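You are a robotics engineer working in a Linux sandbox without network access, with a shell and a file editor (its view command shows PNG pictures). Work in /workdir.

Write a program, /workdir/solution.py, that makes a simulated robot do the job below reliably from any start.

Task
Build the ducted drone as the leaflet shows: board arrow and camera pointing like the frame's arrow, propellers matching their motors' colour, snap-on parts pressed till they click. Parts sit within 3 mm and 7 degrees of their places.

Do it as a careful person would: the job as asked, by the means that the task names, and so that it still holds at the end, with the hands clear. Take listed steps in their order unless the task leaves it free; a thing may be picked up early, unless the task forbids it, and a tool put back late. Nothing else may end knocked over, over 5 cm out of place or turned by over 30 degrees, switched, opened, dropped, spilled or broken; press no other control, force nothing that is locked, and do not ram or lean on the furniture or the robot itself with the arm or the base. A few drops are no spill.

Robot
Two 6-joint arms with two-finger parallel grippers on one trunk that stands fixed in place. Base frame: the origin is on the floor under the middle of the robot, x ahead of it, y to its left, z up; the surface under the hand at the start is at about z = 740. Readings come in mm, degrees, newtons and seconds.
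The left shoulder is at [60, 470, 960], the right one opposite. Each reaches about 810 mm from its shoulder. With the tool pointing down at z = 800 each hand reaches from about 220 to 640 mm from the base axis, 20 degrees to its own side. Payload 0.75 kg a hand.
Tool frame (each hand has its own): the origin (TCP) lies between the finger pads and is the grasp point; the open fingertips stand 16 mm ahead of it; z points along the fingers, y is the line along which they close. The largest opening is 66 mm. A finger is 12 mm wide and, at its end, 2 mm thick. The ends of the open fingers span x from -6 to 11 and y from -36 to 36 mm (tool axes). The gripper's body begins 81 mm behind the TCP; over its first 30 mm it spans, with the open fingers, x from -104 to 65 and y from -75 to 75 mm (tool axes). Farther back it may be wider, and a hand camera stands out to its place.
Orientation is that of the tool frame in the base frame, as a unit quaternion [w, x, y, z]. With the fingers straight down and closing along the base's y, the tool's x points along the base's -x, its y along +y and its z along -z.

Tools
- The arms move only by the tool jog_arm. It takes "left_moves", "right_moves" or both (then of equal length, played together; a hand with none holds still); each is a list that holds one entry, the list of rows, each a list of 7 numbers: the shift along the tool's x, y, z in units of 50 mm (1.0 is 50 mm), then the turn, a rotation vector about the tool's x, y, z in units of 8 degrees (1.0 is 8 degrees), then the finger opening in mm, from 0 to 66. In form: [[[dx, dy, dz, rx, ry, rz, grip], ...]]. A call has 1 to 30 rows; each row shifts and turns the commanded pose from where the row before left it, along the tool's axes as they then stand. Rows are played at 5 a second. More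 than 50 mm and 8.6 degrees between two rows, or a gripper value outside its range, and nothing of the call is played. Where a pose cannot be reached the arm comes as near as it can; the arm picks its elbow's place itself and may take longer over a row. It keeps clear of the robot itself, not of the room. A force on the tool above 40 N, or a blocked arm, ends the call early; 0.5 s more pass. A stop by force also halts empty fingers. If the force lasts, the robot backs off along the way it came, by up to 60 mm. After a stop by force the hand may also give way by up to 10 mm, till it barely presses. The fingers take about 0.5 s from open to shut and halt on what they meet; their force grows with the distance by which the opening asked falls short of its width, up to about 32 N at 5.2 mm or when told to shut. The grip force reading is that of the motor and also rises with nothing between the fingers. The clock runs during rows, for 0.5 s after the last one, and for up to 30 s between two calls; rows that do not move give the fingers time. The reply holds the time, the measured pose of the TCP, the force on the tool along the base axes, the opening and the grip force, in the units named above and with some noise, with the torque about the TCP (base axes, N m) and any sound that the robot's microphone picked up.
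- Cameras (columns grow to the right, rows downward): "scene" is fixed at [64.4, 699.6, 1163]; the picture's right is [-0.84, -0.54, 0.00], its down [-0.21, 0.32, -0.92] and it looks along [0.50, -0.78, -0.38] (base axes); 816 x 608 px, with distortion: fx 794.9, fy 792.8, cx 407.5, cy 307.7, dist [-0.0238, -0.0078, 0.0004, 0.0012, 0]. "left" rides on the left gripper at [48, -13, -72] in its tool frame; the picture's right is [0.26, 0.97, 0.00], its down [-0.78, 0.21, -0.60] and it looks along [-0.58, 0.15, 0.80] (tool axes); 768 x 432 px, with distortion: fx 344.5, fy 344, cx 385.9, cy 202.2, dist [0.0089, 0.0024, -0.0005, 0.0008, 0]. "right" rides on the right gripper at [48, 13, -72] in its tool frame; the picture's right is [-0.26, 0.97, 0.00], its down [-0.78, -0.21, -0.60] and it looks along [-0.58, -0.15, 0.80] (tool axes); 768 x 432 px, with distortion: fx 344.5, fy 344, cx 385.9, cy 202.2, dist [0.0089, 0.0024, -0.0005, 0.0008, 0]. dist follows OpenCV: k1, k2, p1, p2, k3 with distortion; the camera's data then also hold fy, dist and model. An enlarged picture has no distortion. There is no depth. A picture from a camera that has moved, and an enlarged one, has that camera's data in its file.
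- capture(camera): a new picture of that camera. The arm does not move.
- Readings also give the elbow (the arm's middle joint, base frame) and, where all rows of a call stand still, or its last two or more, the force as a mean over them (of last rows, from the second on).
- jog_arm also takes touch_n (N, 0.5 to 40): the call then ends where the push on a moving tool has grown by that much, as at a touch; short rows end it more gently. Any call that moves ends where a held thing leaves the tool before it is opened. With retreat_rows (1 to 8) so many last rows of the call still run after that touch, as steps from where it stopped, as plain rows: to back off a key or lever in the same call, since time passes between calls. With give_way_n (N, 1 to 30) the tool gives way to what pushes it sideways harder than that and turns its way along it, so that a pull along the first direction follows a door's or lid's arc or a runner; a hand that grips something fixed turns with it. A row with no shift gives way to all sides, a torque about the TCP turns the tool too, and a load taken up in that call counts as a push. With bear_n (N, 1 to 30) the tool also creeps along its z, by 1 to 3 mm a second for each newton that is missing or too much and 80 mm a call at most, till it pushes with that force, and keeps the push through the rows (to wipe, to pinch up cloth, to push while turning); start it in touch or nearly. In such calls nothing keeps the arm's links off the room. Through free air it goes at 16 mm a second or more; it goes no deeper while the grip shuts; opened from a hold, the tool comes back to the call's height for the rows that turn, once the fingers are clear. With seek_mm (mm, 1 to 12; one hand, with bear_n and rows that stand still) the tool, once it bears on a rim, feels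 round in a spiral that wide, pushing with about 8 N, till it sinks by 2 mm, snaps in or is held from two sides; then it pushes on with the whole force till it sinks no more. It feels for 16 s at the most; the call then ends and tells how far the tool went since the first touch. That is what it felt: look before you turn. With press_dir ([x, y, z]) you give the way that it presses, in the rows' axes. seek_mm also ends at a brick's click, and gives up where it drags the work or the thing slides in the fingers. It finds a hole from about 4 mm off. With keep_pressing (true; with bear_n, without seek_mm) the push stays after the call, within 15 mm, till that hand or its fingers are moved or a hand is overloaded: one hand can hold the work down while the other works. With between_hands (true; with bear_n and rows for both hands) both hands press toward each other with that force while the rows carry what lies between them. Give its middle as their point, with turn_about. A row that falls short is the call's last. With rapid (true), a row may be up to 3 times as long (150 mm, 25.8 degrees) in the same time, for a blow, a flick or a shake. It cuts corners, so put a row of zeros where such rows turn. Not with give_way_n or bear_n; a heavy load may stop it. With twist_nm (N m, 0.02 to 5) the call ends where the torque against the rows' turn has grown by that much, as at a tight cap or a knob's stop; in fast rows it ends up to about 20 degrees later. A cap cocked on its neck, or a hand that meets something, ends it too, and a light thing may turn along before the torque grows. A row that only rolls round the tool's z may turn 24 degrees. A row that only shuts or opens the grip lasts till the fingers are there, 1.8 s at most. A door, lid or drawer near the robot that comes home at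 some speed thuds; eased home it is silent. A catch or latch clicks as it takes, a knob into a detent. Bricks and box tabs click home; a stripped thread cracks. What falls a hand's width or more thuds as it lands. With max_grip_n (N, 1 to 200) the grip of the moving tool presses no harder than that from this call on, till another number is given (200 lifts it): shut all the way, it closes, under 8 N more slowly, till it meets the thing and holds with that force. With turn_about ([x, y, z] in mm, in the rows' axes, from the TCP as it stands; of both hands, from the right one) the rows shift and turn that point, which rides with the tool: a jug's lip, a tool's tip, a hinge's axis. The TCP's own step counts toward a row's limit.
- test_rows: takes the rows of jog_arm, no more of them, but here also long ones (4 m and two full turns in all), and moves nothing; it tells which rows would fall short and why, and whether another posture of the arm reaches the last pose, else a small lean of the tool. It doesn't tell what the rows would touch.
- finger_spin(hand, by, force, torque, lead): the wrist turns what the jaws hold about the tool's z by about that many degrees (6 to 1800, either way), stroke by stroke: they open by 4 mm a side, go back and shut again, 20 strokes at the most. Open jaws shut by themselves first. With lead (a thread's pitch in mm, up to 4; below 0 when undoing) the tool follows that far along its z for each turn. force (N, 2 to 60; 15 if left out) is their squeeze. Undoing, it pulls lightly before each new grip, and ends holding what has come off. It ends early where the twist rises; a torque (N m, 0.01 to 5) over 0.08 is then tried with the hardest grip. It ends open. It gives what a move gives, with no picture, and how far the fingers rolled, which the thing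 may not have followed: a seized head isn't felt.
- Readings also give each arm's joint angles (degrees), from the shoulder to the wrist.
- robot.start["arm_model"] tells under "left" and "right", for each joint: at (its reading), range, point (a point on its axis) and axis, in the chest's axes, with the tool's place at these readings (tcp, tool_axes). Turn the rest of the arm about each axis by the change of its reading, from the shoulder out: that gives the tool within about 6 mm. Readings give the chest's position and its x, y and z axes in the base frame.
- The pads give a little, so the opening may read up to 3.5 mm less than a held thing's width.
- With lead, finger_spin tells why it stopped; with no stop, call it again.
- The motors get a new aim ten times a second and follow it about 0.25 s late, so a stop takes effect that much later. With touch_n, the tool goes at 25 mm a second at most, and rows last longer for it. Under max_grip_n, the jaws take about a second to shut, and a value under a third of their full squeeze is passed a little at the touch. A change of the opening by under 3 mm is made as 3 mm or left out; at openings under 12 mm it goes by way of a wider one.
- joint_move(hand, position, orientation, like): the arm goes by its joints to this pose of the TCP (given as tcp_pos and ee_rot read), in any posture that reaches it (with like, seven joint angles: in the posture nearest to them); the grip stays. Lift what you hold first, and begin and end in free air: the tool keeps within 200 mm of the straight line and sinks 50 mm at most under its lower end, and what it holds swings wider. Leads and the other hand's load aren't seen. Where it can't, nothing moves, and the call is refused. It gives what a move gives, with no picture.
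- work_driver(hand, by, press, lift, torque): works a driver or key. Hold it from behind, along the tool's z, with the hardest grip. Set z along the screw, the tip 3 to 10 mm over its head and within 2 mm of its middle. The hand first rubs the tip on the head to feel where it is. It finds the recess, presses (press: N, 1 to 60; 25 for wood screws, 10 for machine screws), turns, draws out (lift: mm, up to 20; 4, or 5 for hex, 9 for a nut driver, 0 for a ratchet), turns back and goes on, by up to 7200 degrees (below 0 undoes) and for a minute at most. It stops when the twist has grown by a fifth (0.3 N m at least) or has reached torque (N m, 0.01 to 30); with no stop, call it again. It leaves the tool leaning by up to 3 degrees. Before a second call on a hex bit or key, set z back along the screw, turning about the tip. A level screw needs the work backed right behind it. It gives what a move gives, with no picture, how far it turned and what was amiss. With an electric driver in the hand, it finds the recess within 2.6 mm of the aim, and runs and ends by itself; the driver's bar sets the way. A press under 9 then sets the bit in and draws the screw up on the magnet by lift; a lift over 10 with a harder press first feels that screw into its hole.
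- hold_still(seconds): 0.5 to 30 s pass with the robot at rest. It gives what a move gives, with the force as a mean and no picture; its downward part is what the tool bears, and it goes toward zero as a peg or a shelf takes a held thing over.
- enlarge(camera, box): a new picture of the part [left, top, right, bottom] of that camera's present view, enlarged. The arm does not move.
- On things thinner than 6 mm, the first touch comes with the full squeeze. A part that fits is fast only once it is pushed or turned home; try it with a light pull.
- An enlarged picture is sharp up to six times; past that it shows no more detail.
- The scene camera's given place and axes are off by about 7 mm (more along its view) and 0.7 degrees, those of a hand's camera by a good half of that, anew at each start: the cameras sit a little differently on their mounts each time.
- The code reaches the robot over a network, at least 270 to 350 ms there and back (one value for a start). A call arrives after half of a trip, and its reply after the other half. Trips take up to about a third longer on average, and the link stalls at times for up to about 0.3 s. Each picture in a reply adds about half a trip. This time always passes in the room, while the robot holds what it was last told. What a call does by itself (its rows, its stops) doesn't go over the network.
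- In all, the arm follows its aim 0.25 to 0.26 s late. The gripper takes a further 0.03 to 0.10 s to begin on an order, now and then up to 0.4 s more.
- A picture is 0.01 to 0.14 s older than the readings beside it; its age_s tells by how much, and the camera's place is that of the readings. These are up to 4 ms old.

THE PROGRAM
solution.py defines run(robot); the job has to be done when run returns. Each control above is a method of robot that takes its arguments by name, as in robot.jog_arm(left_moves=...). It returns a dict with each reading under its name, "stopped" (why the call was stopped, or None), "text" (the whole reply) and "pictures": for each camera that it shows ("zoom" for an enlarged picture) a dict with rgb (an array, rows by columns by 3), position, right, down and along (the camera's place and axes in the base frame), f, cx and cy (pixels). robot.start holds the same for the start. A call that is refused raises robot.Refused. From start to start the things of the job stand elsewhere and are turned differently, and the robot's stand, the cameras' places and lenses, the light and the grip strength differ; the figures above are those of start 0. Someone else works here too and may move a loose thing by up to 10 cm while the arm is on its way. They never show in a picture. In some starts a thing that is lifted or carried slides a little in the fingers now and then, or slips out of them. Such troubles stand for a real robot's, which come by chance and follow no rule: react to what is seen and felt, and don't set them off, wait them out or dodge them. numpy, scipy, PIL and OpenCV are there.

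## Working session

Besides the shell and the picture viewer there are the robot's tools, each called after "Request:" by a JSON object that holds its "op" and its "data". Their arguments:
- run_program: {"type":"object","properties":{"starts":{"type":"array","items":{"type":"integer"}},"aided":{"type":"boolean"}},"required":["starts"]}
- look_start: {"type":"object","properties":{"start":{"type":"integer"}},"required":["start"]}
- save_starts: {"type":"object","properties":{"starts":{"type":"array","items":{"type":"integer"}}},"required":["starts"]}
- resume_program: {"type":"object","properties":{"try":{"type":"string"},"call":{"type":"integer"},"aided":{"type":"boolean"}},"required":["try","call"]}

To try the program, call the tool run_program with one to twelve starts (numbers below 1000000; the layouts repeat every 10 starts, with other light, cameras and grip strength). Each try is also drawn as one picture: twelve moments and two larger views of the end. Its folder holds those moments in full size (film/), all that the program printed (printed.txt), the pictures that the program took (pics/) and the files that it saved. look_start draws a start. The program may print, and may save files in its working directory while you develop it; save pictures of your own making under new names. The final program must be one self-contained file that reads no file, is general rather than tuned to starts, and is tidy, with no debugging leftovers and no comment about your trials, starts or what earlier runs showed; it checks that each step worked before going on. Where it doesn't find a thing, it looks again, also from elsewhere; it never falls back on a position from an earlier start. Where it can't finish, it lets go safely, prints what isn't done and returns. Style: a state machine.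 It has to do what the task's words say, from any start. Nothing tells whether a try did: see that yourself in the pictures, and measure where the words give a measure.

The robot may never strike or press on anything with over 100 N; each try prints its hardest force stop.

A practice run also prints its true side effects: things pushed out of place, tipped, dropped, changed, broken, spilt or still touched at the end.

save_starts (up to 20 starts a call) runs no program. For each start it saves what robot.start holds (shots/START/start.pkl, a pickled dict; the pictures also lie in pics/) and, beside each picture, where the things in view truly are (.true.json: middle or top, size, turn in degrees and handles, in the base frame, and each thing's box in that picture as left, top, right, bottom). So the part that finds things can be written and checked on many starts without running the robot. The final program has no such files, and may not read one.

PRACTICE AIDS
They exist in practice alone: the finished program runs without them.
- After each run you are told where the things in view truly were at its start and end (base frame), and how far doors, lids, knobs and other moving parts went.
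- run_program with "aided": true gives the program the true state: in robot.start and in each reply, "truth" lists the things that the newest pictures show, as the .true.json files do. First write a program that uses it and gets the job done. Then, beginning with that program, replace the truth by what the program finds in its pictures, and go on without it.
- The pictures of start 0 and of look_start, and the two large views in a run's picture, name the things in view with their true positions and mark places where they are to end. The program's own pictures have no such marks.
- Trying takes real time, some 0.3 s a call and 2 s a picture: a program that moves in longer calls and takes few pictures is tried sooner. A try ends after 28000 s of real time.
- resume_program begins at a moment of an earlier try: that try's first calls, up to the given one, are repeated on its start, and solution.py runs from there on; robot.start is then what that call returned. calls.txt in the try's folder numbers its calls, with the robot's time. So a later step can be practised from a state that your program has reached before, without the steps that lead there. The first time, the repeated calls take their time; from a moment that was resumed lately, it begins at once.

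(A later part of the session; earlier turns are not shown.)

```bash
cd /workdir; cat src/k_job.py; cat dev/x_log.py dev/build.py
```

```text
# ---------------------------------------------------------------- moving with care

class Trouble(Exception):
    """A step did not go as planned."""


def travel(bench, hand, goal, clearance=10.0, rest=3):
    """Go up, over everything that lies in between and down to a pose."""
    load = [part for part in bench.parts if part.holder is hand]
    relief = Relief(clouds(part for part in bench.parts if part not in load and part.holder not in load), 12)
    body = np.concatenate([GRIPPER_CLOUD, finger_cloud(hand.opening),
                           *(carry(part.local(), part.kind.cloud[::4]) for part in load)])
    start, end = hand.pose(), goal
    route = [start] + hand.route(start, end, 15)
    needed = np.array([T[2, 3] + clearance - relief.clearance(carry(T, body), 0) for T in route])
    height = max(needed.max(), min(start[2, 3], end[2, 3]))
    corners = [shifted(T, UP * max(0, height - T[2, 3])) for T in (start, end)]
    commands = [hand.command_for(hand.reading_for(T), True) for T in corners]
    if corners[0][2, 3] > start[2, 3] + 2:
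        checked(hand.climb(UP * (corners[0][2, 3] - start[2, 3]), 10 if load else 20))
    if not hand.command_known:
        hand.anchor(commands[0])
    poses = hand.route(hand.command, commands[1], 22 if load else 35)
    poses += poses[-1:] + hand.route(commands[1], hand.command_for(hand.reading_for(end), False), 15)
    checked(hand.play(poses, rest))


def checked(stop):
    if stop:
        raise Trouble(f"the arm was stopped: {stop}")


def glide(hand, goal, probe, height=0.0, way=UP):
    """Bring a pose that rides on the tool down along a way, until it is this far from its goal or meets something.

    Gives how far from the goal it is along the way, and how far beside the way.
    """
    stalls, last = 0, np.inf
    for _ in range(40):
        miss = gap(goal, hand.pose() @ probe)
        far = -miss[:3] @ way
        stalls = stalls + 1 if far > last - 0.5 else 0
        if far < height + 0.5 or stalls == 3:
            break
        aside = miss[:3] + far * way
        shift = aside * np.clip(norm(aside) / 4, 0.55, 0.85) - way * np.clip(0.3 * (far - height), min(2, far - height + 0.4), 6)
        checked(hand.sink(np.r_[shift, miss[3:] * (norm(miss[3:]) > 0.8 * DEG)], probe))
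        last = far
    return far, norm(miss[:3] + far * way)


def hover(hand, goal, probe, height, tolerance, way=UP):
    """Glide until the pose is on the way within a tolerance. True if that worked."""
    for _ in range(4):
        far, aside = glide(hand, goal, probe, height, way)
        if aside < tolerance and abs(far - height) < 2:
            return True
        checked(hand.climb((height + 10 - far) * way))
    return False


def viewpoint(hand, point, distance, roll=0.0):
    """A pose from which a hand sees a point between its fingertips, or None."""
    eye = hand.mount[:3, 3]
    sight = eye + distance * unit(FINGERTIPS - eye)
    for lean in (0, 12, 24, 36):
        T = hand.posed(point, roll, turn(UP * hand.bearing(point)) @ SIDEWAYS * -lean * DEG) @ pose(-sight)
        if hand.reaches(T, 2) and carry(T, GRIPPER_CLOUD)[:, 0].min() > ROBOT_FRONT + 10:
            return T
    return None


# ---------------------------------------------------------------- the job

HANDOVER = np.array([320.0, 0.0])  # both hands reach this point with upright fingers
SITE = np.array([410.0, -175.0])  # the right hand reaches all of a drone that stands about here


class Errand:
    """One part to be taken by a hand and put on a seat, or on the table at a pose."""

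    def __init__(self, hand, part, grip, seat=None, spot=None):
        self.hand, self.part, self.grip, self.seat, self.spot = hand, part, grip, seat, spot


class Job:
    """The state machine. Each state is a method that does one thing, checks it and returns the next state."""

    def __init__(self, robot):
        self.bench = Bench(robot)
        self.left, self.right = self.bench.left, self.bench.right
        self.seats, self.site, self.errand, self.active = leaflet(), None, None, None
        self.troubles = 0

    def run(self, state=None):
        state = state or self.calibrate
        while state:
            try:
                state = state()
            except Trouble as trouble:
                print("Trouble:", trouble)
                self.troubles += 1
                state = None

    @property
    def frame(self):
        return self.bench.of_kind(FRAME)[0]

    def park(self, hand):
        travel(self.bench, hand, hand.posed(np.array([330, hand.shoulder[1] * 0.85, TABLE + 170])), rest=0)

    def use(self, hand):
        """Only one hand at a time is over the work."""
        if self.active not in (None, hand):
            self.park(self.active)
        self.active = hand
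        return hand

    # -- finding the parts

    def calibrate(self):
        for hand in (self.left, self.right):
            hand.anchor(hand.posed(np.array([330, hand.shoulder[1] * 0.85, TABLE + 200])))
            hand.grip(OPEN)
            if not hand.calibrate():
                raise Trouble("the fingers were not recognised")
        return self.survey

    def survey(self):
        targets = [(470, y, 0) for y in (-400, -260, -120, 60, 200)] + [(630, y, 0) for y in (200, 60, -260, -400)]
        targets += [(350, y, 0) for y in (-400, -260, -120, 60, 200)]
        for x, y, roll in targets:
            if not self.bench.missing():
                break
            hand = self.left if y > 0 else self.right
            T = viewpoint(hand, np.array([x, y, TABLE]), 270, roll * DEG)
            if T is not None:
                travel(self.bench, self.use(hand), T)
                self.bench.discover(hand)
        if self.bench.missing():
            raise Trouble("not found: " + ", ".join(kind.name for kind in self.bench.missing()))
        return self.choose

    # -- choosing the next errand

    def loose(self):
        return [part for part in self.bench.parts if part.holder is None and part.kind is not FRAME]

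    def in_the_way(self, site):
        """The loose parts that lie on the ground of the finished drone."""
        discs = carry(site, [(0, 0, 0)] + [(x, y, 0) for (x, y), _ in MOTORS])
        return [part for part in self.loose()
                if norm((discs - part.place())[:, :2]).min() < DUCT.radius + part.kind.radius + 12]

    def choose_site(self):
        def cost(site):
            return 60 * len(self.in_the_way(site)) + norm(site[:2, 3] - SITE)

        spots = SITE + np.mgrid[-40:81:10, -80:41:10].reshape(2, -1).T
        spots = spots[(self.right.distance(spots) < 478) & (norm(spots - HANDOVER) > 190)]
        return min((FRAME.standing(*spot, self.right.bearing(spot) + np.pi) for spot in spots), key=cost)

    def choose(self):
        if self.site is None:
            self.site = self.choose_site()
        frame = self.frame
        miss = gap(self.site, frame.pose())
        placed = self.right.distance(frame.place()) < 490 and norm(miss[:2]) < 25 and abs(miss[5]) < 25 * DEG
        if placed:
            self.site = frame.pose()
        blocking = self.in_the_way(self.site)
        seat = next((seat for seat in self.seats if not seat.done), None)
        if blocking:
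            self.errand = self.relay(blocking)
        elif not placed:
            self.errand = self.moving_frame()
        elif seat:
            parts = [part for part in self.loose() if part.kind is seat.kind]
            self.errand = self.fitting(parts, seat) or self.relay(parts)
        else:
            return self.finish
        if self.errand is None:
            raise Trouble("no grip was found")
        return self.approach

    def fitting_grip(self, room, place, seat=None):
        """A grip with which the right hand can take a part from a place and put it on a seat."""
        ranked = []
        for grip in room.part.kind.grips:
            yaw = yaw_of(grip.tool @ pose(rotation=DOWN))
            suits = seat is None or any(abs(wrap(yaw - wanted * DEG, room.part.kind.period or 1e-6)) < 0.01
                                        for wanted in seat.tool_yaws)
            if grip.fitting and suits and room.allows(self.right, place @ grip.tool, grip):
                ranked.append((abs(self.right.attitude(place @ grip.tool)[0]), grip))
        return min(ranked, key=lambda entry: entry[0])[1] if ranked else None

    def fitting(self, parts, seat):
        for part in sorted(parts, key=lambda part: norm(part.place()[:2] - HANDOVER)):
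            grip = self.fitting_grip(Room(self.bench, part), part.pose(), seat)
            if grip:
                return Errand(self.right, part, grip, seat=seat)
        return None

    def relay(self, parts):
        """An errand that brings one of these parts to a free spot from which it can be fitted."""
        options = [(hand, part) for part in parts for hand in (self.left, self.right)]
        for hand, part in sorted(options, key=lambda option: option[0].distance(option[1].place())):
            kind, room = part.kind, Room(self.bench, part)
            keep_out = [(self.site[:3, 3], DRONE_RADIUS - 10)] + ([(HANDOVER, 45)] if hand is self.right else [])
            spots = free_spots([other for other in self.bench.parts if other is not part], kind.radius + 18, keep_out)
            spots = spots[(self.right.distance(spots) < 555) & (self.right.distance(spots) > 300)]
            aim = HANDOVER if hand is self.left else part.place()[:2]
            spots = spots[np.argsort(norm(spots - aim))][:40]
            seat = next(seat for seat in self.seats if seat.kind is kind)
            for grip in itertools.islice(room.grips(hand), 4):
                for spot in spots:
                    for swing in (0, 30, -30, 60, -60, 90, -90):
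                        yaw = yaw_of(part.pose()) + hand.bearing(spot) - hand.bearing(part.place()) + swing * DEG
                        place = kind.standing(*spot, yaw)
                        if room.allows(hand, place @ inverse(grip.held), grip, 1.5) and self.fitting_grip(room, place, seat):
                            return Errand(hand, part, grip, spot=place)
        return None

    def moving_frame(self):
        room = Room(self.bench, self.frame)
        for grip in room.grips(self.right):
            if room.allows(self.right, self.site @ grip.tool, grip):
                return Errand(self.right, self.frame, grip, spot=self.site)
        return None

    # -- taking a part

    def approach(self):
        hand, part, grip = self.use(self.errand.hand), self.errand.part, self.errand.grip
        hand.opening = OPEN
        travel(self.bench, hand, backed(part.pose() @ grip.tool, APPROACH))
        self.bench.belief.loosen(part, spread((2, 2, 0), (0, 0, 2)))
        if not self.bench.observe(hand, part):
            self.bench.parts.remove(part)
            return self.survey
        return self.grasp if Room(self.bench, part).allows(hand, part.pose() @ grip.tool, grip, 0) else self.choose

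    def grasp(self):
        hand, part, grip = self.errand.hand, self.errand.part, self.errand.grip
        hand.opening = grip.opening
        probe, way = inverse(grip.tool), -(part.pose() @ grip.tool)[:3, 2]
        glide(hand, part.pose(), probe, 24, way)
        if not self.bench.observe(hand, part):
            return self.approach
        hover(hand, part.pose(), probe, 7, 1.5, way)
        glide(hand, part.pose(), probe, 0, way)
        hand.grip(0)
        if not grip.width - 4.5 < hand.width < grip.width + 2:
            raise Trouble(f"the {part.kind.name} was missed")
        part.attach(hand, grip.held, spread((1.2, 0.3, 1.2), (2, 3, 3)))
        return self.carry

    def look_at_load(self):
        hand, part = self.errand.hand, self.errand.part
        self.bench.belief.loosen(part, spread((0.4, 0.05, 0.4), (0.3, 1, 0.3)))
        if not self.bench.observe(hand, part):
            raise Trouble(f"the {part.kind.name} is not in the hand")

    def target(self):
        """Where the part in the hand is to go."""
        errand = self.errand
        if not errand.seat:
            return errand.spot
        held = yaw_of(inverse(errand.part.local()) @ pose(rotation=DOWN))
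        period = errand.part.kind.period
        swing = wrap(errand.seat.tool_yaws[0] * DEG - held)
        return self.frame.pose() @ errand.seat.place @ level(0, 0, 0, swing - wrap(swing, period) if period else swing)

    def carry(self):
        errand = self.errand
        height = errand.seat.engage + 24 if errand.seat else 20
        travel(self.bench, errand.hand, shifted(self.target(), height * UP) @ inverse(errand.part.local()))
        self.look_at_load()
        return self.align if errand.seat else self.set_down

    # -- putting it down

    def set_down(self):
        hand, part = self.errand.hand, self.errand.part
        glide(hand, self.target(), part.local(), -0.5)
        self.let_go(None)
        self.bench.observe(hand, part)
        return self.choose

    def let_go(self, holder):
        hand, part = self.errand.hand, self.errand.part
        place = part.pose()
        hand.grip(self.errand.grip.opening)
        if holder is None:
            part.stand(place, 1.5, 3)
        else:
            part.attach(holder, inverse(holder.pose()) @ place, spread((0.5, 0.5, 1.5), (1.5, 1.5, 2)))
        checked(hand.climb(-APPROACH * hand.pose()[:3, 2]))
        hand.grip(OPEN)

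    def look_at_frame(self):
        self.bench.belief.loosen(self.frame, spread((0.3, 0.3, 0), (0, 0, 0.2)))
        if not self.bench.observe(self.right, self.frame):
            raise Trouble("the frame is not where it was")

    def align(self):
        hand, seat, part = self.right, self.errand.seat, self.errand.part
        self.look_at_frame()
        glide(hand, self.target(), part.local(), seat.engage + 10)
        self.look_at_load()
        self.look_at_frame()
        hover(hand, self.target(), part.local(), seat.engage + 1.5, 0.6)
        return self.press

    def press(self):
        hand, seat, part = self.right, self.errand.seat, self.errand.part
        far, aside = glide(hand, self.target(), part.local(), -2)
        for k in range(10):
            miss = gap(self.target(), hand.pose() @ part.local())
            print("   press", 4 * k, miss[:3].round(2), (miss[3:] / DEG).round(1), "lag", gap(hand.command, hand.read)[:3].round(1),
                  hand.reply.get("right_mean force"), hand.width)
            if far > seat.engage - 1.5 or hand.bear(4, part.local()):
                break
        hand.play(hand.route(hand.command, hand.command_for(hand.read, False), 8), 2)
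        self.bench.observe(hand, part)
        self.let_go(self.frame)
        return self.check

    def check(self):
        seat, part = self.errand.seat, self.errand.part
        self.bench.belief.loosen(self.frame, spread((1.5, 1.5, 0), (0, 0, 1)))
        self.bench.observe(self.right, self.frame, alone=True)
        self.bench.observe(self.right, part)
        print("   seated", part.kind.name, part.local()[:3, 3].round(2), (turn_vector(part.local()[:3, :3]) / DEG).round(1))
        seat.part, seat.done = part, True
        return self.choose

    def finish(self):
        self.park(self.right)
        return None


def run(robot):
    Job(robot).run()
# ---- development logging (not part of the final program)
import pickle, time, traceback, sys, os
np.set_printoptions(precision=2, suppress=True, linewidth=200)
_U=np.array([1,1,1,DEG,DEG,DEG]); _LOG=dict(n=0,calls=0,items=[],truth={},fits=[],moves=[])
_Fit=Fit
class Fit(_Fit):
    def __init__(s,view,members,guess,covariance,others,up,*a,**k):
        _Fit.__init__(s,view,members,guess,covariance,others,up,*a,**k);s.guess=guess;s.args=(members,covariance,others,up);_LOG['fits'].append(s)
def _draw(view,fit,label):
    im=np.clip(view.rgb,0,255).astype(np.uint8)[...,::-1].copy()
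    if fit is not None and hasattr(fit,'outline'):
        for p,h in zip(fit.outline.pixels,fit.hits): cv2.circle(im,(int(p[0]*8),int(p[1]*8)),6,(0,255,0) if h>.35 else (255,0,255),-1,cv2.LINE_AA,3)
    cv2.putText(im,label,(4,18),0,.6,(0,255,255),2,cv2.LINE_AA);return im
_NAMES={id(k.shape):k.name for k in KINDS}
for _s in (-1,1): _NAMES[id(FINGERS[_s])]=('finger',_s);_NAMES[id(KNUCKLES[_s])]=('knuckle',_s)
_track=Bench.track
def _t(s,hand,view,part,span=0.0,*a,**k):
    _LOG['fits']=[];ok=_track(s,hand,view,part,span,*a,**k);fs=_LOG['fits'];_LOG['n']+=1;n=_LOG['n']
    f=max(fs,key=lambda f:f.quality,default=None);where='hand' if part.holder is hand else 'table' if part.holder is None else 'on'
    lab=f"{n} c{_LOG['calls']} {hand.side[0]} {part.kind.name} {where} {'ok' if ok else 'FAIL'} "+'/'.join(f'{g.quality:.2f}' for g in fs)
    if f is not None:
        st=gap(f.pose,f.guess);R=hand.camera()[:3,:3];C=R@f.covariance[:3,:3]@R.T
        print(f"  [{lab}] n={f.count} span={span} step",R@st[:3],R@st[3:]/DEG,'sd',np.sqrt(np.diag(C)),f"m={st@np.linalg.solve(f.args[1],st):.0f}",*(('held',gap(part.local(),_JOB.errand.grip.held)/_U) if where=='hand' else ()))
        _LOG['items'].append(dict(n=n,call=view.call,gains=hand.gains,kind=part.kind.name,where=where,ok=ok,pose=f.pose,guess=f.guess,cov=f.args[1],up=f.args[3],q=f.quality,count=f.count,side=hand.side,
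            members=[(_NAMES.get(id(a)),T) for a,T in f.args[0]],others=[(_NAMES.get(id(a)),T) for a,T in f.args[2]]))
    else: print(f"  [{lab}]")
    cv2.imwrite(f'v{n:03d}.jpg',_draw(view,f,lab),[cv2.IMWRITE_JPEG_QUALITY,88]);return ok
Bench.track=_t
_pic=Hand.picture
def _p(s,*a,**k):
    v=_pic(s,*a,**k);v.call=_LOG['calls'];return v
Hand.picture=_p
_scan=scan
def scan(view,members,guesses,others,up,span):
    r=_scan(view,members,guesses,others,up,span)
    if 0 and _LOG.get('ex'): print('   scan',_NAMES.get(id(members[0][0])),view.project(guesses[0][:3,3]).round(),[round(float(x[0]),2) for x in r[:2]]);_LOG['ex']=False
    return r
_ex=Bench.examine
def _e(s,*a):
    _LOG['ex']=True;_ex(s,*a);_LOG['ex']=False
Bench.examine=_e
_glide=glide
def glide(hand,goal,probe,height=0.0,way=UP):
    c=_LOG['calls'];tr=[];st=hand.sink
    def rec():
        m=gap(goal,hand.pose()@probe);far=-m[:3]@way;a=m[:3]+far*way;b=hand.bearing(hand.read[:3,3]);a=turn(-b*UP)@a
        tr.append(f"{far:.1f}({a[0]:.1f},{a[1]:.1f})")
    def s2(*a): rec();return st(*a)
    hand.sink=s2
    try: r=_glide(hand,goal,probe,height,way)
    finally: del hand.sink
    rec();print(f"   glide to {height:.1f} c{c}:",' '.join(tr),'ang',gap(goal,hand.pose()@probe)[3:]/DEG);return r
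def _reg():
    R={k:v for k,v in globals().items() if isinstance(v,type) and v.__module__==Job.__module__}
    for k in KINDS:
        R[k.name]=k
        for i,g in enumerate(k.grips): R[f'{k.name}/{i}']=g
    return R
def _save(job,path):
    ids={id(v):k for k,v in _reg().items()}
    class P(pickle.Pickler):
        def persistent_id(s,o): return 'robot' if isinstance(o,_R) else 'array' if isinstance(o,np.ndarray) and o.size>200000 else ids.get(id(o))
    P(open(path,'wb')).dump(job)
def _load(path,robot):
    R=dict(_reg(),robot=robot,array=None)
    class U(pickle.Unpickler):
        def persistent_load(s,k): return R[k]
    return U(open(path,'rb')).load()
class _R:
    def __init__(s,r): s.r=r;s.start=r.start;s.Refused=r.Refused
    def __getattr__(s,n):
        def f(**k):
            o=getattr(s.r,n)(**k);_LOG['calls']+=1
            for t in o.get('truth',[]) or []: _LOG['truth'][t['name'],tuple(t['centre'])]=t
            if n!='enlarge':
                ex=[l for l in o['text'].split('\n') if not l.startswith(('t:','left_','right_','chest','stops so far','right joints','left joints'))]
                if ex or o['stopped']: print(f"  !c{_LOG['calls']}",o['stopped'],ex)
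                _LOG['moves'].append((_LOG['calls'],n,k,{a:b for a,b in o.items() if a not in('pictures','truth','text')}))
            return o
        return f
def _wrap(name):
    g=getattr(Job,name)
    def f(s):
        e=s.errand;x=''
        if name=='approach':
            t=e.part.pose()@e.grip.tool;r,l=e.hand.attitude(t)
            x=f"{e.hand.side} {e.part.kind.name} at {e.part.place()[:2]} roll {r/DEG:.0f} lean {norm(l)/DEG:.0f} cost {e.grip.cost:.1f} q {(e.hand.solve(t)/DEG).round()} -> {'seat' if e.seat else e.spot[:2,3]}"
        if name=='choose' and not _LOG.get('shown'):
            _LOG['shown']=1;print([(p.kind.name[:6],*p.place()[:2].round().tolist(),round(yaw_of(p.pose())/DEG+90)) for p in s.bench.parts])
        if name in('choose','align','press','check','inspect'): _save(s,f"state_{_LOG['calls']}.pkl")
        print(f"{name.upper()} c{_LOG['calls']} t={s.right.reply['t']} cpu={time.process_time():.0f} {x}");return g(s)
    f.__name__=name;setattr(Job,name,f)
for _n in 'calibrate survey choose approach grasp carry set_down align press check finish recover inspect hunt'.split():
    if hasattr(Job,_n): _wrap(_n)
def run(robot):
    global _JOB
    so=sys.stdout;sys.stdout=open('log.txt','w',buffering=1)
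    try:
        if 'RESUME' in globals():
            _JOB=_load(RESUME[0],_R(robot));_LOG['calls']=int(RESUME[0].split('_')[-1][:-4]);_JOB.run(getattr(_JOB,RESUME[1]))
        else: _JOB=Job(_R(robot));_JOB.run()
    except Exception: traceback.print_exc(file=sys.stdout)
    for h in (_JOB.left,_JOB.right): print(h.side,_JOB.bench.belief[h,'joints']/DEG)
    sys.stdout.close();sys.stdout=so
    pickle.dump(dict(items=_LOG['items'],moves=_LOG['moves']),open('log.pkl','wb'))
    L=open('log.txt').read().split('\n');print('\n'.join(l[:160] for l in L if 'rouble' in l or 'Error' in l or 'ot done' in l))
# build.py [dev-script ...]: writes solution.py from src (and appends dev scripts)
import sys,glob,os
up=os.environ.get('UPTO','z')
s='\n\n'.join(open(f).read().strip('\n')+'\n' for f in sorted(glob.glob('/workdir/src/*.py')) if os.path.basename(f)[0]<=up)
for f in sys.argv[1:]: s+='\n\n'+open(f).read()
compile(s,'solution.py','exec')
open('/workdir/solution.py','w').write(s);print(len(s.splitlines()),'lines')
```

```bash
cd /workdir; cut -c1-260 runs/013_start1/log.txt | tail -90
```

```text
  !c503 None ['stops so far: 4, the hardest at 40 N']
  !c504 None ['stops so far: 4, the hardest at 40 N']
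   glide to 28.0 c497: 44.4(1.5,0.8) 39.1(2.5,0.8) 35.5(0.4,0.7) 33.2(-0.0,0.6) 32.3(-1.4,0.3) 32.1(-2.5,0.0) 29.3(-1.2,0.1) 27.1(0.3,0.1) ang [-0.29  0.33 -0.12]
  [97 c505 r duct hand ok 0.67] n=1125 span=0.0 step [-0.13 -0.03  0.33] [-0.09  0.11 -0.17] sd [0.04 0.03 0.06] m=0 held [ 0.84  0.19 -1.08 -0.08 -0.11  0.05]
  [98 c506 r frame table ok 0.74] n=369 span=0.0 step [ 0.01 -0.14 -0.23] [0.08 0.03 0.06] sd [0.07 0.09 0.21] m=1
  !c507 None ['stops so far: 4, the hardest at 40 N']
  !c508 None ['stops so far: 4, the hardest at 40 N']
  !c509 None ['stops so far: 4, the hardest at 40 N']
  !c510 None ['stops so far: 4, the hardest at 40 N']
   glide to 19.5 c506: 27.0(0.5,0.1) 26.0(0.1,-0.5) 23.9(0.3,-0.5) 21.5(0.6,-0.6) 19.5(0.7,-0.7) ang [-0.11  0.14  0.08]
  !c511 None ['stops so far: 4, the hardest at 40 N']
  !c512 None ['stops so far: 4, the hardest at 40 N']
  !c513 None ['stops so far: 4, the hardest at 40 N']
  !c514 None ['stops so far: 4, the hardest at 40 N']
  !c515 None ['stops so far: 4, the hardest at 40 N']
  !c516 None ['stops so far: 4, the hardest at 40 N']
   glide to 19.5 c511: 28.4(-0.3,-0.6) 28.8(-0.3,-0.7) 28.6(-1.2,-0.8) 27.5(-1.6,-0.7) 21.1(2.0,-0.8) 18.8(2.3,-0.5) ang [ 0.46 -0.75 -0.03]
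  !c517 None ['stops so far: 4, the hardest at 40 N']
  !c518 None ['stops so far: 4, the hardest at 40 N']
  !c519 None ['stops so far: 4, the hardest at 40 N']
  !c520 None ['stops so far: 4, the hardest at 40 N']
  !c521 None ['stops so far: 4, the hardest at 40 N']
  !c522 None ['stops so far: 4, the hardest at 40 N']
  !c523 None ['stops so far: 4, the hardest at 40 N']
  !c524 None ['stops so far: 4, the hardest at 40 N']
   glide to 19.5 c517: 28.0(1.0,0.0) 28.4(1.5,-0.1) 26.7(1.5,-0.1) 25.3(-2.1,0.1) 22.5(-0.2,-0.0) 22.3(-0.9,-0.1) 20.9(-0.8,0.0) 19.2(-0.2,0.1) ang [-0.23  0.46 -0.03]
PRESS c524 t=728.9 cpu=23 
  !c525 None ['stops so far: 4, the hardest at 40 N']
  !c526 None ['stops so far: 4, the hardest at 40 N']
  !c527 None ['stops so far: 4, the hardest at 40 N']
  !c528 None ['stops so far: 4, the hardest at 40 N']
  !c529 None ['stops so far: 4, the hardest at 40 N']
  !c530 None ['stops so far: 4, the hardest at 40 N']
  !c531 None ['stops so far: 4, the hardest at 40 N']
   glide to -2.0 c524: 19.2(-0.2,0.1) 13.6(-0.4,0.1) 9.6(0.0,-0.1) 5.2(0.6,-0.2) 3.5(0.6,-0.3) 3.2(0.6,-0.3) 3.1(0.5,-0.4) 3.0(0.3,-0.3) ang [-0.18  0.36 -0.12]
   press 0 [ 0.4  -0.13 -2.96] [-0.2  0.4 -0.1] lag [ 3.5  1.6 -2.1] None 25.8
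  !c532 None ['stops so far: 4, the hardest at 40 N']
   press 4 [-0.06 -0.15 -2.95] [-0.3  0.6 -0.1] lag [ 0.6  0.  -7.4] [-10.2, -6.34, 18.21] 25.8
  !c533 None ['heard: snap', 'stops so far: 4, the hardest at 40 N']
   press 8 [-0.05 -0.57 -1.86] [-0.4  0.5 -0.1] lag [ -2.   -2.  -11.7] [-0.92, -0.28, 21.43] 25.8
  !c534 None ['stops so far: 4, the hardest at 40 N']
   press 12 [-0.39 -0.77 -1.85] [-0.4  0.6 -0.3] lag [ -4.9  -3.9 -16.9] [-11.93, -8.24, 25.3] 25.8
  !c535 None ['stops so far: 4, the hardest at 40 N']
   press 16 [-0.91 -1.01 -1.65] [-0.6  0.7 -0.3] lag [ -8.1  -5.9 -22. ] [-1.45, -0.99, 28.14] 25.8
  !c536 None ['stops so far: 4, the hardest at 40 N']
   press 20 [-0.9  -0.72  0.15] [-0.6  0.7 -0. ] lag [-10.9  -7.3 -25.4] [-9.92, -6.67, 29.26] 25.8
  !c537 None ['stops so far: 4, the hardest at 40 N']
   press 24 [-1.   -0.72  0.25] [-0.6  0.7 -0. ] lag [-13.8  -9.1 -30.4] [-6.76, -4.42, 34.22] 25.8
  !c538 stopped in row 4 (right hand): the force on the tool passed its limit at 40 N (the readings are from after the stop); the commanded pose is now the measured one ['stops so far: 5, the hardest at 40 N', 'stopped in row 4 (right hand): the force on the t
  !c539 None ['stops so far: 5, the hardest at 40 N']
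  [99 c540 r duct hand ok 0.54] n=1009 span=0.0 step [-0.5  -0.22  1.71] [ 0.15  0.06 -0.29] sd [0.04 0.03 0.06] m=19 held [ 0.97  0.22 -1.73 -0.17 -0.14  0.21]
  !c541 None ['stops so far: 5, the hardest at 40 N']
  !c542 None ['stops so far: 5, the hardest at 40 N']
  !c543 None ['stops so far: 5, the hardest at 40 N']
CHECK c543 t=759.1 cpu=23 
  [100 c544 r frame table ok 0.67] n=321 span=0.0 step [3.56 0.58 0.1 ] [-0.01 -0.08  0.7 ] sd [0.1  0.13 0.35] m=6
  [101 c545 r duct on ok 0.79] n=1525 span=0.0 step [-3.08 -1.41  2.12] [-0.58  0.69 -0.24] sd [0.05 0.04 0.09] m=32
   seated duct [-54.33  57.94   5.34] [  -0.7    0.1 -179.9]
CHOOSE c545 t=759.1 cpu=23 
APPROACH c545 t=759.1 cpu=23 left duct at [562.85  93.84] roll 58 lean 0 cost 2.0 q [-39.  67.  33.   0.  80.  58.] -> [320.   0.]
  !c546 None ['stops so far: 5, the hardest at 40 N']
  !c547 None ['stops so far: 5, the hardest at 40 N']
Traceback (most recent call last):
  File "solution.py", line 1646, in run
    else: _JOB=Job(_R(robot));_JOB.run()
                              ~~~~~~~~^^
  File "solution.py", line 1298, in run
    state = state()
  File "solution.py", line 1636, in f
    print(f"{name.upper()} c{_LOG['calls']} t={s.right.reply['t']} cpu={time.process_time():.0f} {x}");return g(s)
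                                                                                                              ~^^^
  File "solution.py", line 1435, in approach
    travel(self.bench, hand, backed(part.pose() @ grip.tool, APPROACH))
    ~~~~~~^^^^^^^^^^^^^^^^^^^^^^^^^^^^^^^^^^^^^^^^^^^^^^^^^^^^^^^^^^^^^
  File "solution.py", line 1224, in travel
    checked(hand.play(poses, rest))
            ~~~~~~~~~^^^^^^^^^^^^^
  File "solution.py", line 724, in play
    self.hear(self.robot.jog_arm(**{self.side + "_moves": [rows]}, **options))
              ~~~~~~~~~~~~~~~~~~^^^^^^^^^^^^^^^^^^^^^^^^^^^^^^^^^^^^^^^^^^^^^
  File "solution.py", line 1618, in f
    o=getattr(s.r,n)(**k);_LOG['calls']+=1
Refused: row 1 steps farther than a row can; nothing moved
left [-1.15  0.4   0.02  3.44 -0.13  0.13]
right [-0.21 -0.06  0.28  0.49 -0.95  0.77]
```

View /workdir/start0/pics/000_scene.png

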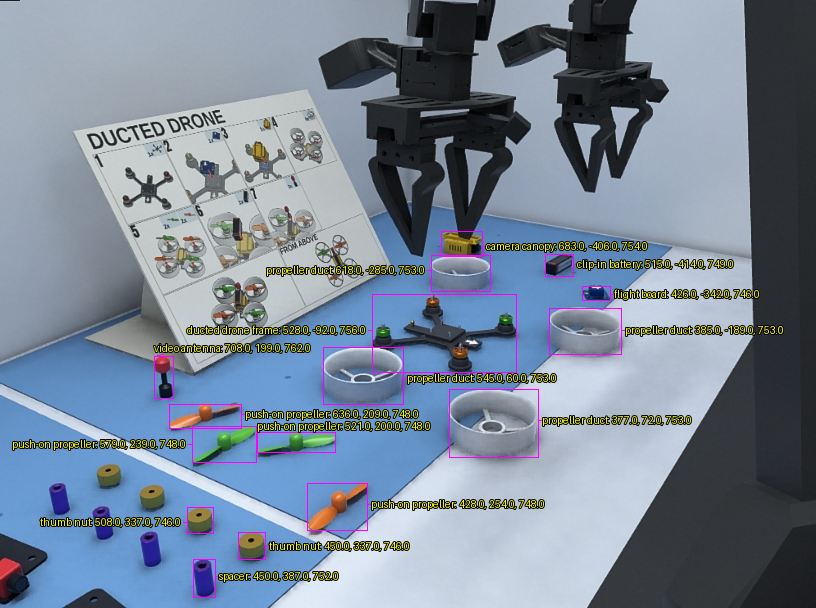

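```bash
cd /workdir; grep -h -o "heard: [^']*" runs/*/log.txt | sort | uniq -c; grep -v "^  !c" runs/013_start0/log.txt | cut -c1-230 | sed -n 30,110p; cat dev/items.py dev/tune.py
```

```text
      6 heard: snap
[('flight', 425.0, -339.0, -55), ('duct', 377.0, -193.0, 110), ('batter', 519.0, -409.0, 179), ('duct', 612.0, -278.0, 93), ('canopy', 684.0, -395.0, 92), ('frame', 522.0, -88.0, -88), ('duct', 536.0, 63.0, 121), ('duct', 378.0, 7
CHOOSE c44 t=38.8 cpu=12 
APPROACH c44 t=38.8 cpu=12 right duct at [ 377.27 -192.81] roll 21 lean 0 cost 0.0 q [ 41.  34. 102.   0.  44.  21.] -> [ 340. -340.]
  [28 c47 r duct table FAIL 0.11] n=1712 span=0.0 step [1.18 0.48 0.54] [-0.   -0.02  1.27] sd [0.1  0.07 0.19] m=1
  [29 c48 r duct table ok 0.64/0.52/0.51] n=1463 span=16 step [5.34 5.19 1.05] [ 0.14 -0.09 -0.41] sd [0.09 0.06 0.16] m=2
GRASP c48 t=56.6 cpu=13 
   glide to 24.0 c48: 41.9(7.5,1.2) 37.1(1.9,1.0) 33.7(1.3,0.4) 30.4(0.8,-0.5) 28.1(-0.3,-0.5) 26.2(-0.9,-0.7) 26.1(-1.6,-0.7) 24.8(-2.2,-0.7) 22.7(-1.1,-0.7) ang [-0.23  0.38 -0.58]
  [30 c57 r duct table ok 0.67] n=1466 span=0.0 step [-0.14  0.29 -0.33] [ 0.12 -0.07  0.01] sd [0.06 0.04 0.1 ] m=4
   glide to 7.0 c57: 23.1(-1.0,-0.7) 18.1(-1.0,-0.4) 15.3(-0.5,-0.5) 12.3(0.8,-0.5) 10.6(1.0,0.4) 8.8(1.1,0.7) 6.2(0.8,0.6) ang [-0.08  0.36 -0.58]
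   glide to 0.0 c63: 6.2(0.8,0.6) 3.4(2.0,0.5) -0.4(2.0,0.8) ang [ 0.22 -0.06 -0.58]
CARRY c66 t=80.0 cpu=13 
  [31 c69 r duct hand ok 0.44] n=1241 span=0.0 step [ 1.54  0.26 -0.07] [ 0.04 -0.09 -0.67] sd [0.07 0.06 0.1 ] m=2 held [-1.45  0.11 -0.03 -0.03 -0.08  0.66]
SET_DOWN c69 t=84.9 cpu=13 
   glide to -0.5 c69: 21.3(-3.5,-0.8) 16.8(-2.4,0.7) 12.1(-1.3,0.7) 8.8(-0.5,0.5) 5.5(0.4,0.8) 2.9(0.9,0.4) 0.7(1.0,0.4) -0.2(1.5,0.6) ang [-0.19  0.32  0.46]
  [32 c80 r duct table ok 0.57] n=1725 span=0.0 step [ 0.05 -0.12  1.29] [ 0.02 -0.05  0.27] sd [0.07 0.05 0.13] m=2
CHOOSE c80 t=100.4 cpu=13 
APPROACH c80 t=100.4 cpu=13 right frame at [521.58 -88.43] roll 37 lean 8 cost 0.3 q [41. 62. 45. -5. 66. 41.] -> [ 410. -175.]
  [33 c82 r frame table FAIL 0.21] n=2112 span=0.0 step [0.48 0.32 0.73] [-0.09 -0.2  -0.16] sd [0.14 0.09 0.23] m=1
  [34 c83 r frame table ok 0.75/0.16/0.10] n=2034 span=16 step [ 7.25 -4.   -3.71] [-0.19  0.07  0.1 ] sd [0.09 0.07 0.16] m=13
GRASP c83 t=104.7 cpu=14 
   glide to 24.0 c83: 48.3(2.7,-6.4) 41.2(0.1,-2.7) 36.1(1.4,-1.1) 32.1(-0.1,-0.2) 31.4(-1.5,-0.2) 28.5(-0.9,0.4) 27.3(-1.4,0.2) 25.4(-0.2,0.1) 25.1(-0.2,0.0) 22.2(0.1,-0.2) ang [-0.3   0.09 -0.13]
  [35 c93 r frame table ok 0.77] n=1847 span=0.0 step [ 0.35 -0.27 -1.2 ] [-0.03 -0.02  0.01] sd [0.07 0.06 0.13] m=5
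   glide to 7.0 c93: 22.9(0.0,-0.2) 17.7(0.7,-0.6) 16.0(0.3,-0.3) 11.3(1.9,-0.5) 8.3(1.3,-0.1) 7.3(-0.1,0.7) ang [-0.26 -0.02 -0.03]
   glide to 0.0 c98: 7.3(-0.1,0.7) 5.4(-1.2,0.6) 4.1(-0.8,0.6) 2.9(-0.6,0.5) 0.9(-0.8,0.3) -0.3(-0.9,-0.0) ang [-0.37  0.09 -0.15]
CARRY c104 t=131.9 cpu=14 
  [36 c107 r frame hand ok 0.67] n=1634 span=0.0 step [-0.08 -0.15  0.41] [-0.67 -0.11 -0.15] sd [0.09 0.04 0.13] m=0 held [ 0.08 -0.05 -0.38  0.59  0.35  0.07]
SET_DOWN c107 t=136.7 cpu=14 
   glide to -0.5 c107: 18.6(-0.4,-1.0) 17.4(-2.8,-0.8) 11.6(-0.4,-0.0) 8.9(0.4,-0.3) 5.1(0.6,-0.3) 2.4(1.4,-0.1) -0.9(2.0,0.4) ang [-0.06 -0.14 -0.08]
  [37 c117 r frame table ok 0.71] n=1764 span=0.0 step [ 0.1  -0.19 -1.18] [-0.09 -0.01  0.11] sd [0.08 0.05 0.15] m=2
CHOOSE c117 t=150.2 cpu=14 
APPROACH c117 t=150.2 cpu=14 right flight board at [ 425.24 -338.9 ] roll -15 lean 0 cost 0.0 q [ 20.  30. 111.   0.  39. -15.] -> seat
  [38 c119 r flight board table ok 0.66] n=1246 span=0.0 step [ 0.64 -2.45 -1.33] [-0.05  0.05 -0.32] sd [0.05 0.03 0.14] m=3
GRASP c119 t=153.9 cpu=14 
   glide to 24.0 c119: 43.6(-5.2,-2.8) 39.4(-1.3,-0.8) 35.7(-0.9,-0.1) 31.4(0.6,0.2) 29.6(0.6,0.3) 28.1(0.1,0.3) 26.0(0.1,0.1) 23.5(0.2,-0.0) ang [-0.27  0.4  -0.61]
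  [39 c127 r flight board table ok 0.69] n=1133 span=0.0 step [ 0.07  0.22 -1.06] [-0.09 -0.    0.02] sd [0.05 0.03 0.12] m=5
   glide to 7.0 c127: 24.1(0.1,0.1) 17.0(2.7,0.9) 12.8(1.5,0.0) 12.5(-2.8,-0.6) 11.0(-1.4,-0.6) 9.6(0.0,-0.7) 7.1(0.5,-0.5) ang [-0.19  0.41 -0.24]
   glide to 0.0 c133: 7.1(0.5,-0.5) 4.5(1.2,-0.4) 2.8(0.6,0.2) 0.3(0.7,0.3) ang [-0.19  0.41 -0.24]
CARRY c137 t=176.4 cpu=14 
  [40 c140 r flight board hand ok 0.62] n=1052 span=0.0 step [ 0.64  0.52 -0.99] [-0.64  1.14 -0.11] sd [0.06 0.04 0.09] m=1 held [-0.69  0.01  0.76 -0.25  1.28  0.11]
ALIGN c140 t=181.9 cpu=14 
  [41 c141 r frame table ok 0.67] n=1391 span=0.0 step [ 0.18 -0.05 -0.61] [-0.02  0.02  0.01] sd [0.07 0.05 0.15] m=1
   glide to 16.5 c141: 32.4(-1.1,-1.7) 28.6(-2.7,-1.1) 25.9(-1.5,-0.9) 22.1(-1.1,0.1) 19.2(-0.9,0.4) 17.6(0.1,0.5) 16.8(0.2,0.4) ang [-0.16 -0.    0.08]
  [42 c148 r flight board hand ok 0.64] n=1074 span=0.0 step [ 0.06  0.04 -0.15] [-0.09  0.18  0.02] sd [0.06 0.04 0.09] m=0 held [-0.73  0.01  0.84 -0.28  1.47  0.1 ]
  [43 c149 r frame table ok 0.64] n=1324 span=0.0 step [ 0.04  0.03 -0.41] [ 0.02  0.02 -0.02] sd [0.08 0.05 0.15] m=0
   glide to 8.0 c149: 16.8(0.5,0.5) 12.3(0.2,0.4) 11.3(0.0,0.6) 9.6(0.4,0.7) 7.8(1.2,0.8) ang [-0.05 -0.16  0.04]
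   glide to 8.0 c154: 15.3(3.1,0.2) 15.8(1.6,0.8) 14.5(-0.1,1.0) 13.2(-0.9,0.7) 11.7(-1.9,0.8) 10.6(-3.0,-0.6) 8.4(-1.4,-0.7) ang [-0.4   0.44  0.04]
   glide to 8.0 c161: 16.2(-2.1,-1.2) 18.0(-0.8,-1.0) 16.3(-0.9,-1.1) 14.1(-1.2,-0.9) 13.4(-2.3,-0.2) 10.8(-0.9,-0.4) 9.0(0.5,-0.1) 6.5(1.8,0.0) ang [ 0.02 -0.01 -0.43]
   glide to 8.0 c169: 16.4(3.4,-0.1) 17.2(1.7,0.3) 15.3(-0.4,0.2) 13.8(-0.4,0.2) 10.9(-1.0,0.3) 9.5(-1.1,0.2) 8.5(-2.3,-0.0) 8.4(-2.9,0.2) ang [-0.25  0.38 -0.47]
PRESS c177 t=226.6 cpu=15 
   glide to -2.0 c177: 15.7(-1.2,-0.2) 15.7(-3.6,0.1) 11.1(-1.7,0.1) 7.6(-1.4,0.2) 6.5(-1.8,0.2) 6.4(-2.2,0.2) 5.8(-2.8,0.1) 5.8(-3.1,0.1) 5.8(-2.9,0.1) 5.9(-2.8,0.0) ang [-0.36  0.33  0.04]
   press 0 [-2.14 -1.79 -5.92] [-0.4  0.3  0. ] lag [ -6.1  -4.7 -10.3] None 15.7
  [44 c188 r flight board hand ok 0.55] n=1084 span=0.0 step [-0.07 -0.1   0.17] [-0.04  0.16 -0.01] sd [0.06 0.04 0.1 ] m=1 held [-0.67 -0.    0.77 -0.31  1.58  0.11]
CHECK c191 t=246.0 cpu=15 
  [45 c192 r frame table ok 0.69] n=1841 span=0.0 step [ 0.3   0.   -0.11] [-0.01  0.02 -0.  ] sd [0.07 0.05 0.19] m=0
  [46 c193 r flight board on ok 0.70] n=1249 span=0.0 step [-0.3  -0.25  0.4 ] [-0.49  0.49 -0.04] sd [0.05 0.03 0.14] m=1
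   seated flight board [-2.68  0.15 16.2 ] [-0.  -0.3 -0. ]
CHOOSE c193 t=246.0 cpu=15 
APPROACH c193 t=246.0 cpu=15 right canopy at [ 683.56 -395.45] roll 5 lean 15 cost 1.0 q [ 7. 61. 46. -2. 58.  6.] -> [ 560. -490.]
  [47 c195 r canopy table FAIL 0.09] n=1085 span=0.0 step [-0.71 -0.84 -1.5 ] [-0.01  0.1  -1.  ] sd [0.24 0.14 0.3 ] m=3
  [48 c196 r canopy table ok 0.62/0.18/0.20] n=886 span=16 step [ -0.52 -11.03  -1.48] [-0.31  0.06 -0.87] sd [0.18 0.12 0.19] m=4
GRASP c196 t=251.1 cpu=15 
   glide to 24.0 c196: 43.9(-2.9,-10.2) 37.0(0.6,-4.1) 33.6(0.3,-0.7) 30.0(0.3,-0.8) 28.4(0.8,-0.5) 26.2(0.0,0.3) 23.5(-0.0,0.3) ang [ 0.23 -0.4   0.02]
  [49 c203 r canopy table ok 0.60] n=1047 span=0.0 step [ 0.54  0.21 -1.49] [-0.25 -0.14 -0.03] sd [0.11 0.07 0.11] m=10
   glide to 7.0 c203: 24.2(-0.1,0.3) 19.7(0.8,0.3) 15.9(1.4,0.2) 12.7(-0.8,-0.0) 12.6(-0.8,-0.0) 9.4(-0.3,0.1) 8.9(-0.8,0.2) 6.5(0.4,0.2) ang [-0.02 -0.42  0.11]
   glide to 0.0 c210: 6.5(0.4,0.2) 3.1(-0.7,0.2) 1.4(0.0,-0.1) 0.7(-0.6,0.2) -0.1(-0.8,-0.0) ang [-0.03 -0.29  0.1 ]
CARRY c215 t=275.6 cpu=16 
  [50 c218 r canopy hand ok 0.49] n=1066 span=0.0 step [-0.05 -0.31 -0.72] [-0.17 -0.53 -0.  ] sd [0.1  0.07 0.08] m=1 held [ 0.41 -0.2   0.47  0.34 -0.42 -0.09]
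SET_DOWN c218 t=280.4 cpu=16 
   glide to -0.5 c218: 15.7(-0.0,0.6) 13.5(-1.3,0.2) 10.0(-1.5,0.1) 4.0(2.3,-0.0) 2.2(1.9,-0.0) 0.3(0.8,0.2) -0.7(1.0,0.1) ang [ 0.06 -0.44 -0.16]
  [51 c228 r canopy table ok 0.59] n=1103 span=0.0 step [-0.07 -0.21 -1.51] [-0.26 -0.03  0.08] sd [0.12 0.08 0.13] m=4
CHOOSE c228 t=293.9 cpu=16 
APPROACH c228 t=293.9 cpu=16 right canopy at [ 558.35 -490.16] roll 154 lean 0 cost 0.0 q [ -2.  43.  81.  -0.  55. 154.] -> seat
  [52 c231 r canopy table ok 0.58] n=1282 span=0.0 step [-0.18 -0.29 -1.23] [ 0.1  -0.17 -0.03] sd [0.12 0.11 0.16] m=2
GRASP c231 t=302.3 cpu=16 
   glide to 24.0 c231: 41.1(1.1,1.6) 37.2(-0.1,0.8) 32.5(0.0,0.4) 29.9(-0.7,0.0) 29.6(-1.8,-0.1) 28.2(-1.6,-0.1) 25.7(0.1,-0.4) 24.3(0.3,-0.1) ang [0.19 0.53 0.04]
  [53 c239 r canopy table ok 0.57] n=1232 span=0.0 step [-0.3  -0.06 -0.81] [ 0.02 -0.04  0.01] sd [0.1  0.08 0.14] m=1
   glide to 7.0 c239: 24.5(0.5,0.2) 17.6(1.6,-0.2) 14.0(1.9,-0.5) 12.0(1.5,-0.6) 10.9(1.1,-0.5) 8.6(-0.4,-0.5) 6.7(-0.9,-0.4) ang [ 0.09 -0.1   0.05]
   glide to 0.0 c245: 6.7(-0.9,-0.4) 5.3(-2.7,-0.5) 3.4(-1.9,-0.7) 1.0(0.1,-0.4) -0.6(0.5,-0.7) ang [0.16 0.15 0.05]
CARRY c250 t=325.8 cpu=16 
  [54 c254 r canopy hand ok 0.49] n=1126 span=0.0 step [-0.2  -0.41 -0.17] [-0.1  -0.45 -0.08] sd [0.12 0.09 0.11] m=0 held [ 0.43 -0.15  0.1   0.36 -0.29  0.08]
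ALIGN c254 t=335.8 cpu=16 
import sys;sys.path.insert(0,'dev')
from lib import *
SH={k.name:k.shape for k in KINDS}
for s in(-1,1): SH['finger',s]=FINGERS[s];SH['knuckle',s]=KNUCKLES[s]
def picture(run,call):
    calls=[int(l.split()[0]) for l in open(f'/workdir/runs/{run}/calls.txt') if 'enlarge' in l]
    fs=sorted(glob.glob(f'/workdir/runs/{run}/pics/*_zoom.png'),key=lambda f:int(os.path.basename(f).split('_')[0]))
    p=fs[calls.index(call)-len(calls)][:-4]
    d=json.load(open(p+'.json'));d['rgb']=np.array(Image.open(p+'.png').convert('RGB'));return d
def items(runs,cond=lambda it:it['ok']):
    for run in runs:
        for it in pickle.load(open(f'/workdir/runs/{run}/log.pkl','rb'))['items']:
            if cond(it):
                it['run']=run;it['members']=[(SH[a],T) for a,T in it['members']];it['others']=[(SH[a],T) for a,T in it['others']];yield it
def view_of(it): return View(picture(it['run'],it['call']),it['gains'])
# bundle adjustment of the two-decimal literals of one model function over fitted pictures
import sys,re;sys.path.insert(0,'dev')
from lib import *
import lib
FN=dict(frame='frame_shape',board='board_shape',canopy='canopy_shape',battery='battery_shape',duct='duct_shape',prop='propeller_shape',antenna='antenna_shape',finger='finger_shape')
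def tune(model,items,reaches=(10,8,6,4,4,3),write=True,sig=1.5):
    src=open('src/c_models.py').read()
    m=re.search(r'def %s\(.*?return s.done\(\)\n'%FN[model],src,re.S);code=m.group(0)
    toks=[t for t in re.finditer(r'(?<![\d.])\d+\.\d\d(?!\d)',code) if t.group(0)!='0.05']
    x0=np.array([float(t.group(0)) for t in toks]);x=x0.copy()
    def text(x,fmt):
        o='';p=0
        for t,v in zip(toks,x): o+=code[p:t.start()]+fmt%v;p=t.end()
        return o+code[p:]
    def build(x,kind):
        g=dict(vars(lib));exec(text(x,'(%.6f)'),g)
        if model=='finger': return [g[FN[model]](s) for s in (-1,1)]
        return [g[FN[model]](*([kind] if model=='prop' else []))]
    for it in items: it['view']=View(it['pic'],it['gains'])
    n=len(x)
    for reach in reaches:
        kinds={it['kind'] for it in items}
        S={k:build(x,k) for k in kinds}
        D={k:[np.array([(b[j].points-S[k][j].points)/.01 for b in bs]) for j in range(len(S[k]))] for k in kinds for bs in [[build(x+.01*e,k) for e in np.eye(n)]]}
        for it in items:
            v=it['view'];T=it['pose'];mem=it.get('members',[np.eye(4)])
            up=it.get('up',T[:3,2])
            o=Outline(v,[(s,T@M) for s,M in zip(S[it['kind']],mem)],it['others']+[(s,T@M) for s,M in it.get('riders',[])],up,3.0);it['o']=o
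            it['pl'],it['me']=o.search(v,reach);it['loc']=carry(inverse(T),o.points)
            dl=np.zeros((n,len(o.points),3))
            for j,(s,M) in enumerate(zip(S[it['kind']],mem)):
                k=o.body==j;e=s.edges[o.edge[k]];d=D[it['kind']][j]
                dl[:,k]=(d[:,e[:,0]]*(1-o.share[k,None])+d[:,e[:,1]]*o.share[k,None])@M[:3,:3].T
            it['dl']=dl
        xs=x.copy()
        for width in np.geomspace(reach/1.5,max(reach/5,.8),6):
            G={};[G.setdefault(it.get('group',id(it)),len(G)) for it in items];N=n+6*len(G);H=np.zeros((N,N));b=np.zeros(N)
            H[:n,:n]+=np.eye(n)/sig**2;b[:n]+=(x0-x)/sig**2
            for i,it in enumerate(items):
                v,T,o=it['view'],it['pose'],it['o'];i=G[it.get('group',id(it))]
                pts=carry(T,it['loc']+np.einsum('k,kpj->pj',x-xs,it['dl']))
                mv=((v.project(pts)-o.pixels)*o.across).sum(1);w,off=matches(it['pl'],it['me'],mv,width)
                J=o.jacobian(v,pts);Jf=np.c_[np.einsum('pj,kpj->pk',J@T[:3,:3],it['dl']),J,np.cross(pts-T[:3,3],J)]
                w=w/(2*width)**2;ix=np.r_[0:n,n+6*i:n+6*i+6]
                H[np.ix_(ix,ix)]+=Jf.T@(Jf*w[:,None]);b[ix]+=Jf.T@(w*off)
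                B=it.get('belief',np.diag(1/np.r_[[12,12,8] if it['scene'] else [10,10,3],[(.7 if it['scene'] else 2)*DEG]*3]**2));ix=ix[n:]
                H[np.ix_(ix,ix)]+=B;b[ix]+=B@gap(it['prior'],T)
                it['hits']=(it['me']*(np.abs(it['pl']-mv[:,None])<1.5)).max(1)
            d=np.linalg.solve(H,b);x+=d[:n]
            for it in items: i=G[it.get('group',id(it))];it['pose']=nudged(it['pose'],d[n+6*i:n+6*i+6])
    sd=np.sqrt(np.diag(np.linalg.inv(H))[:n])
    print(model,' '.join(f'{a:.2f}>{b:.2f}'+(f'({s:.1f})' if s>.25 else '') for a,b,s in zip(x0,x,sd)))
    print('  q',np.array([it['hits'].mean() for it in items]))
    if write: open('src/c_models.py','w').write(src[:m.start()]+text(x,'%.2f').replace('--','')+src[m.end():])
    ims=[]
    for it in items:
        class F: outline=it['o'];hits=it['hits']
        ims.append(crop(draw(it['view'],[F]),it['o'].pixels))
        for k in ('view','o','pl','me','loc','dl','hits'): del it[k]
    return ims
if __name__=='__main__':
    items=pickle.load(open(sys.argv[1],'rb'));ims=[]
    for model in sys.argv[2:]:
        ims+=tune(model,[it for it in items if it['kind']==model or model=='prop' and it['kind'] in('orange','green')])
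    pickle.dump(items,open(sys.argv[1],'wb'))
    montage(ims[:12],'/tmp/a.png',3)
```

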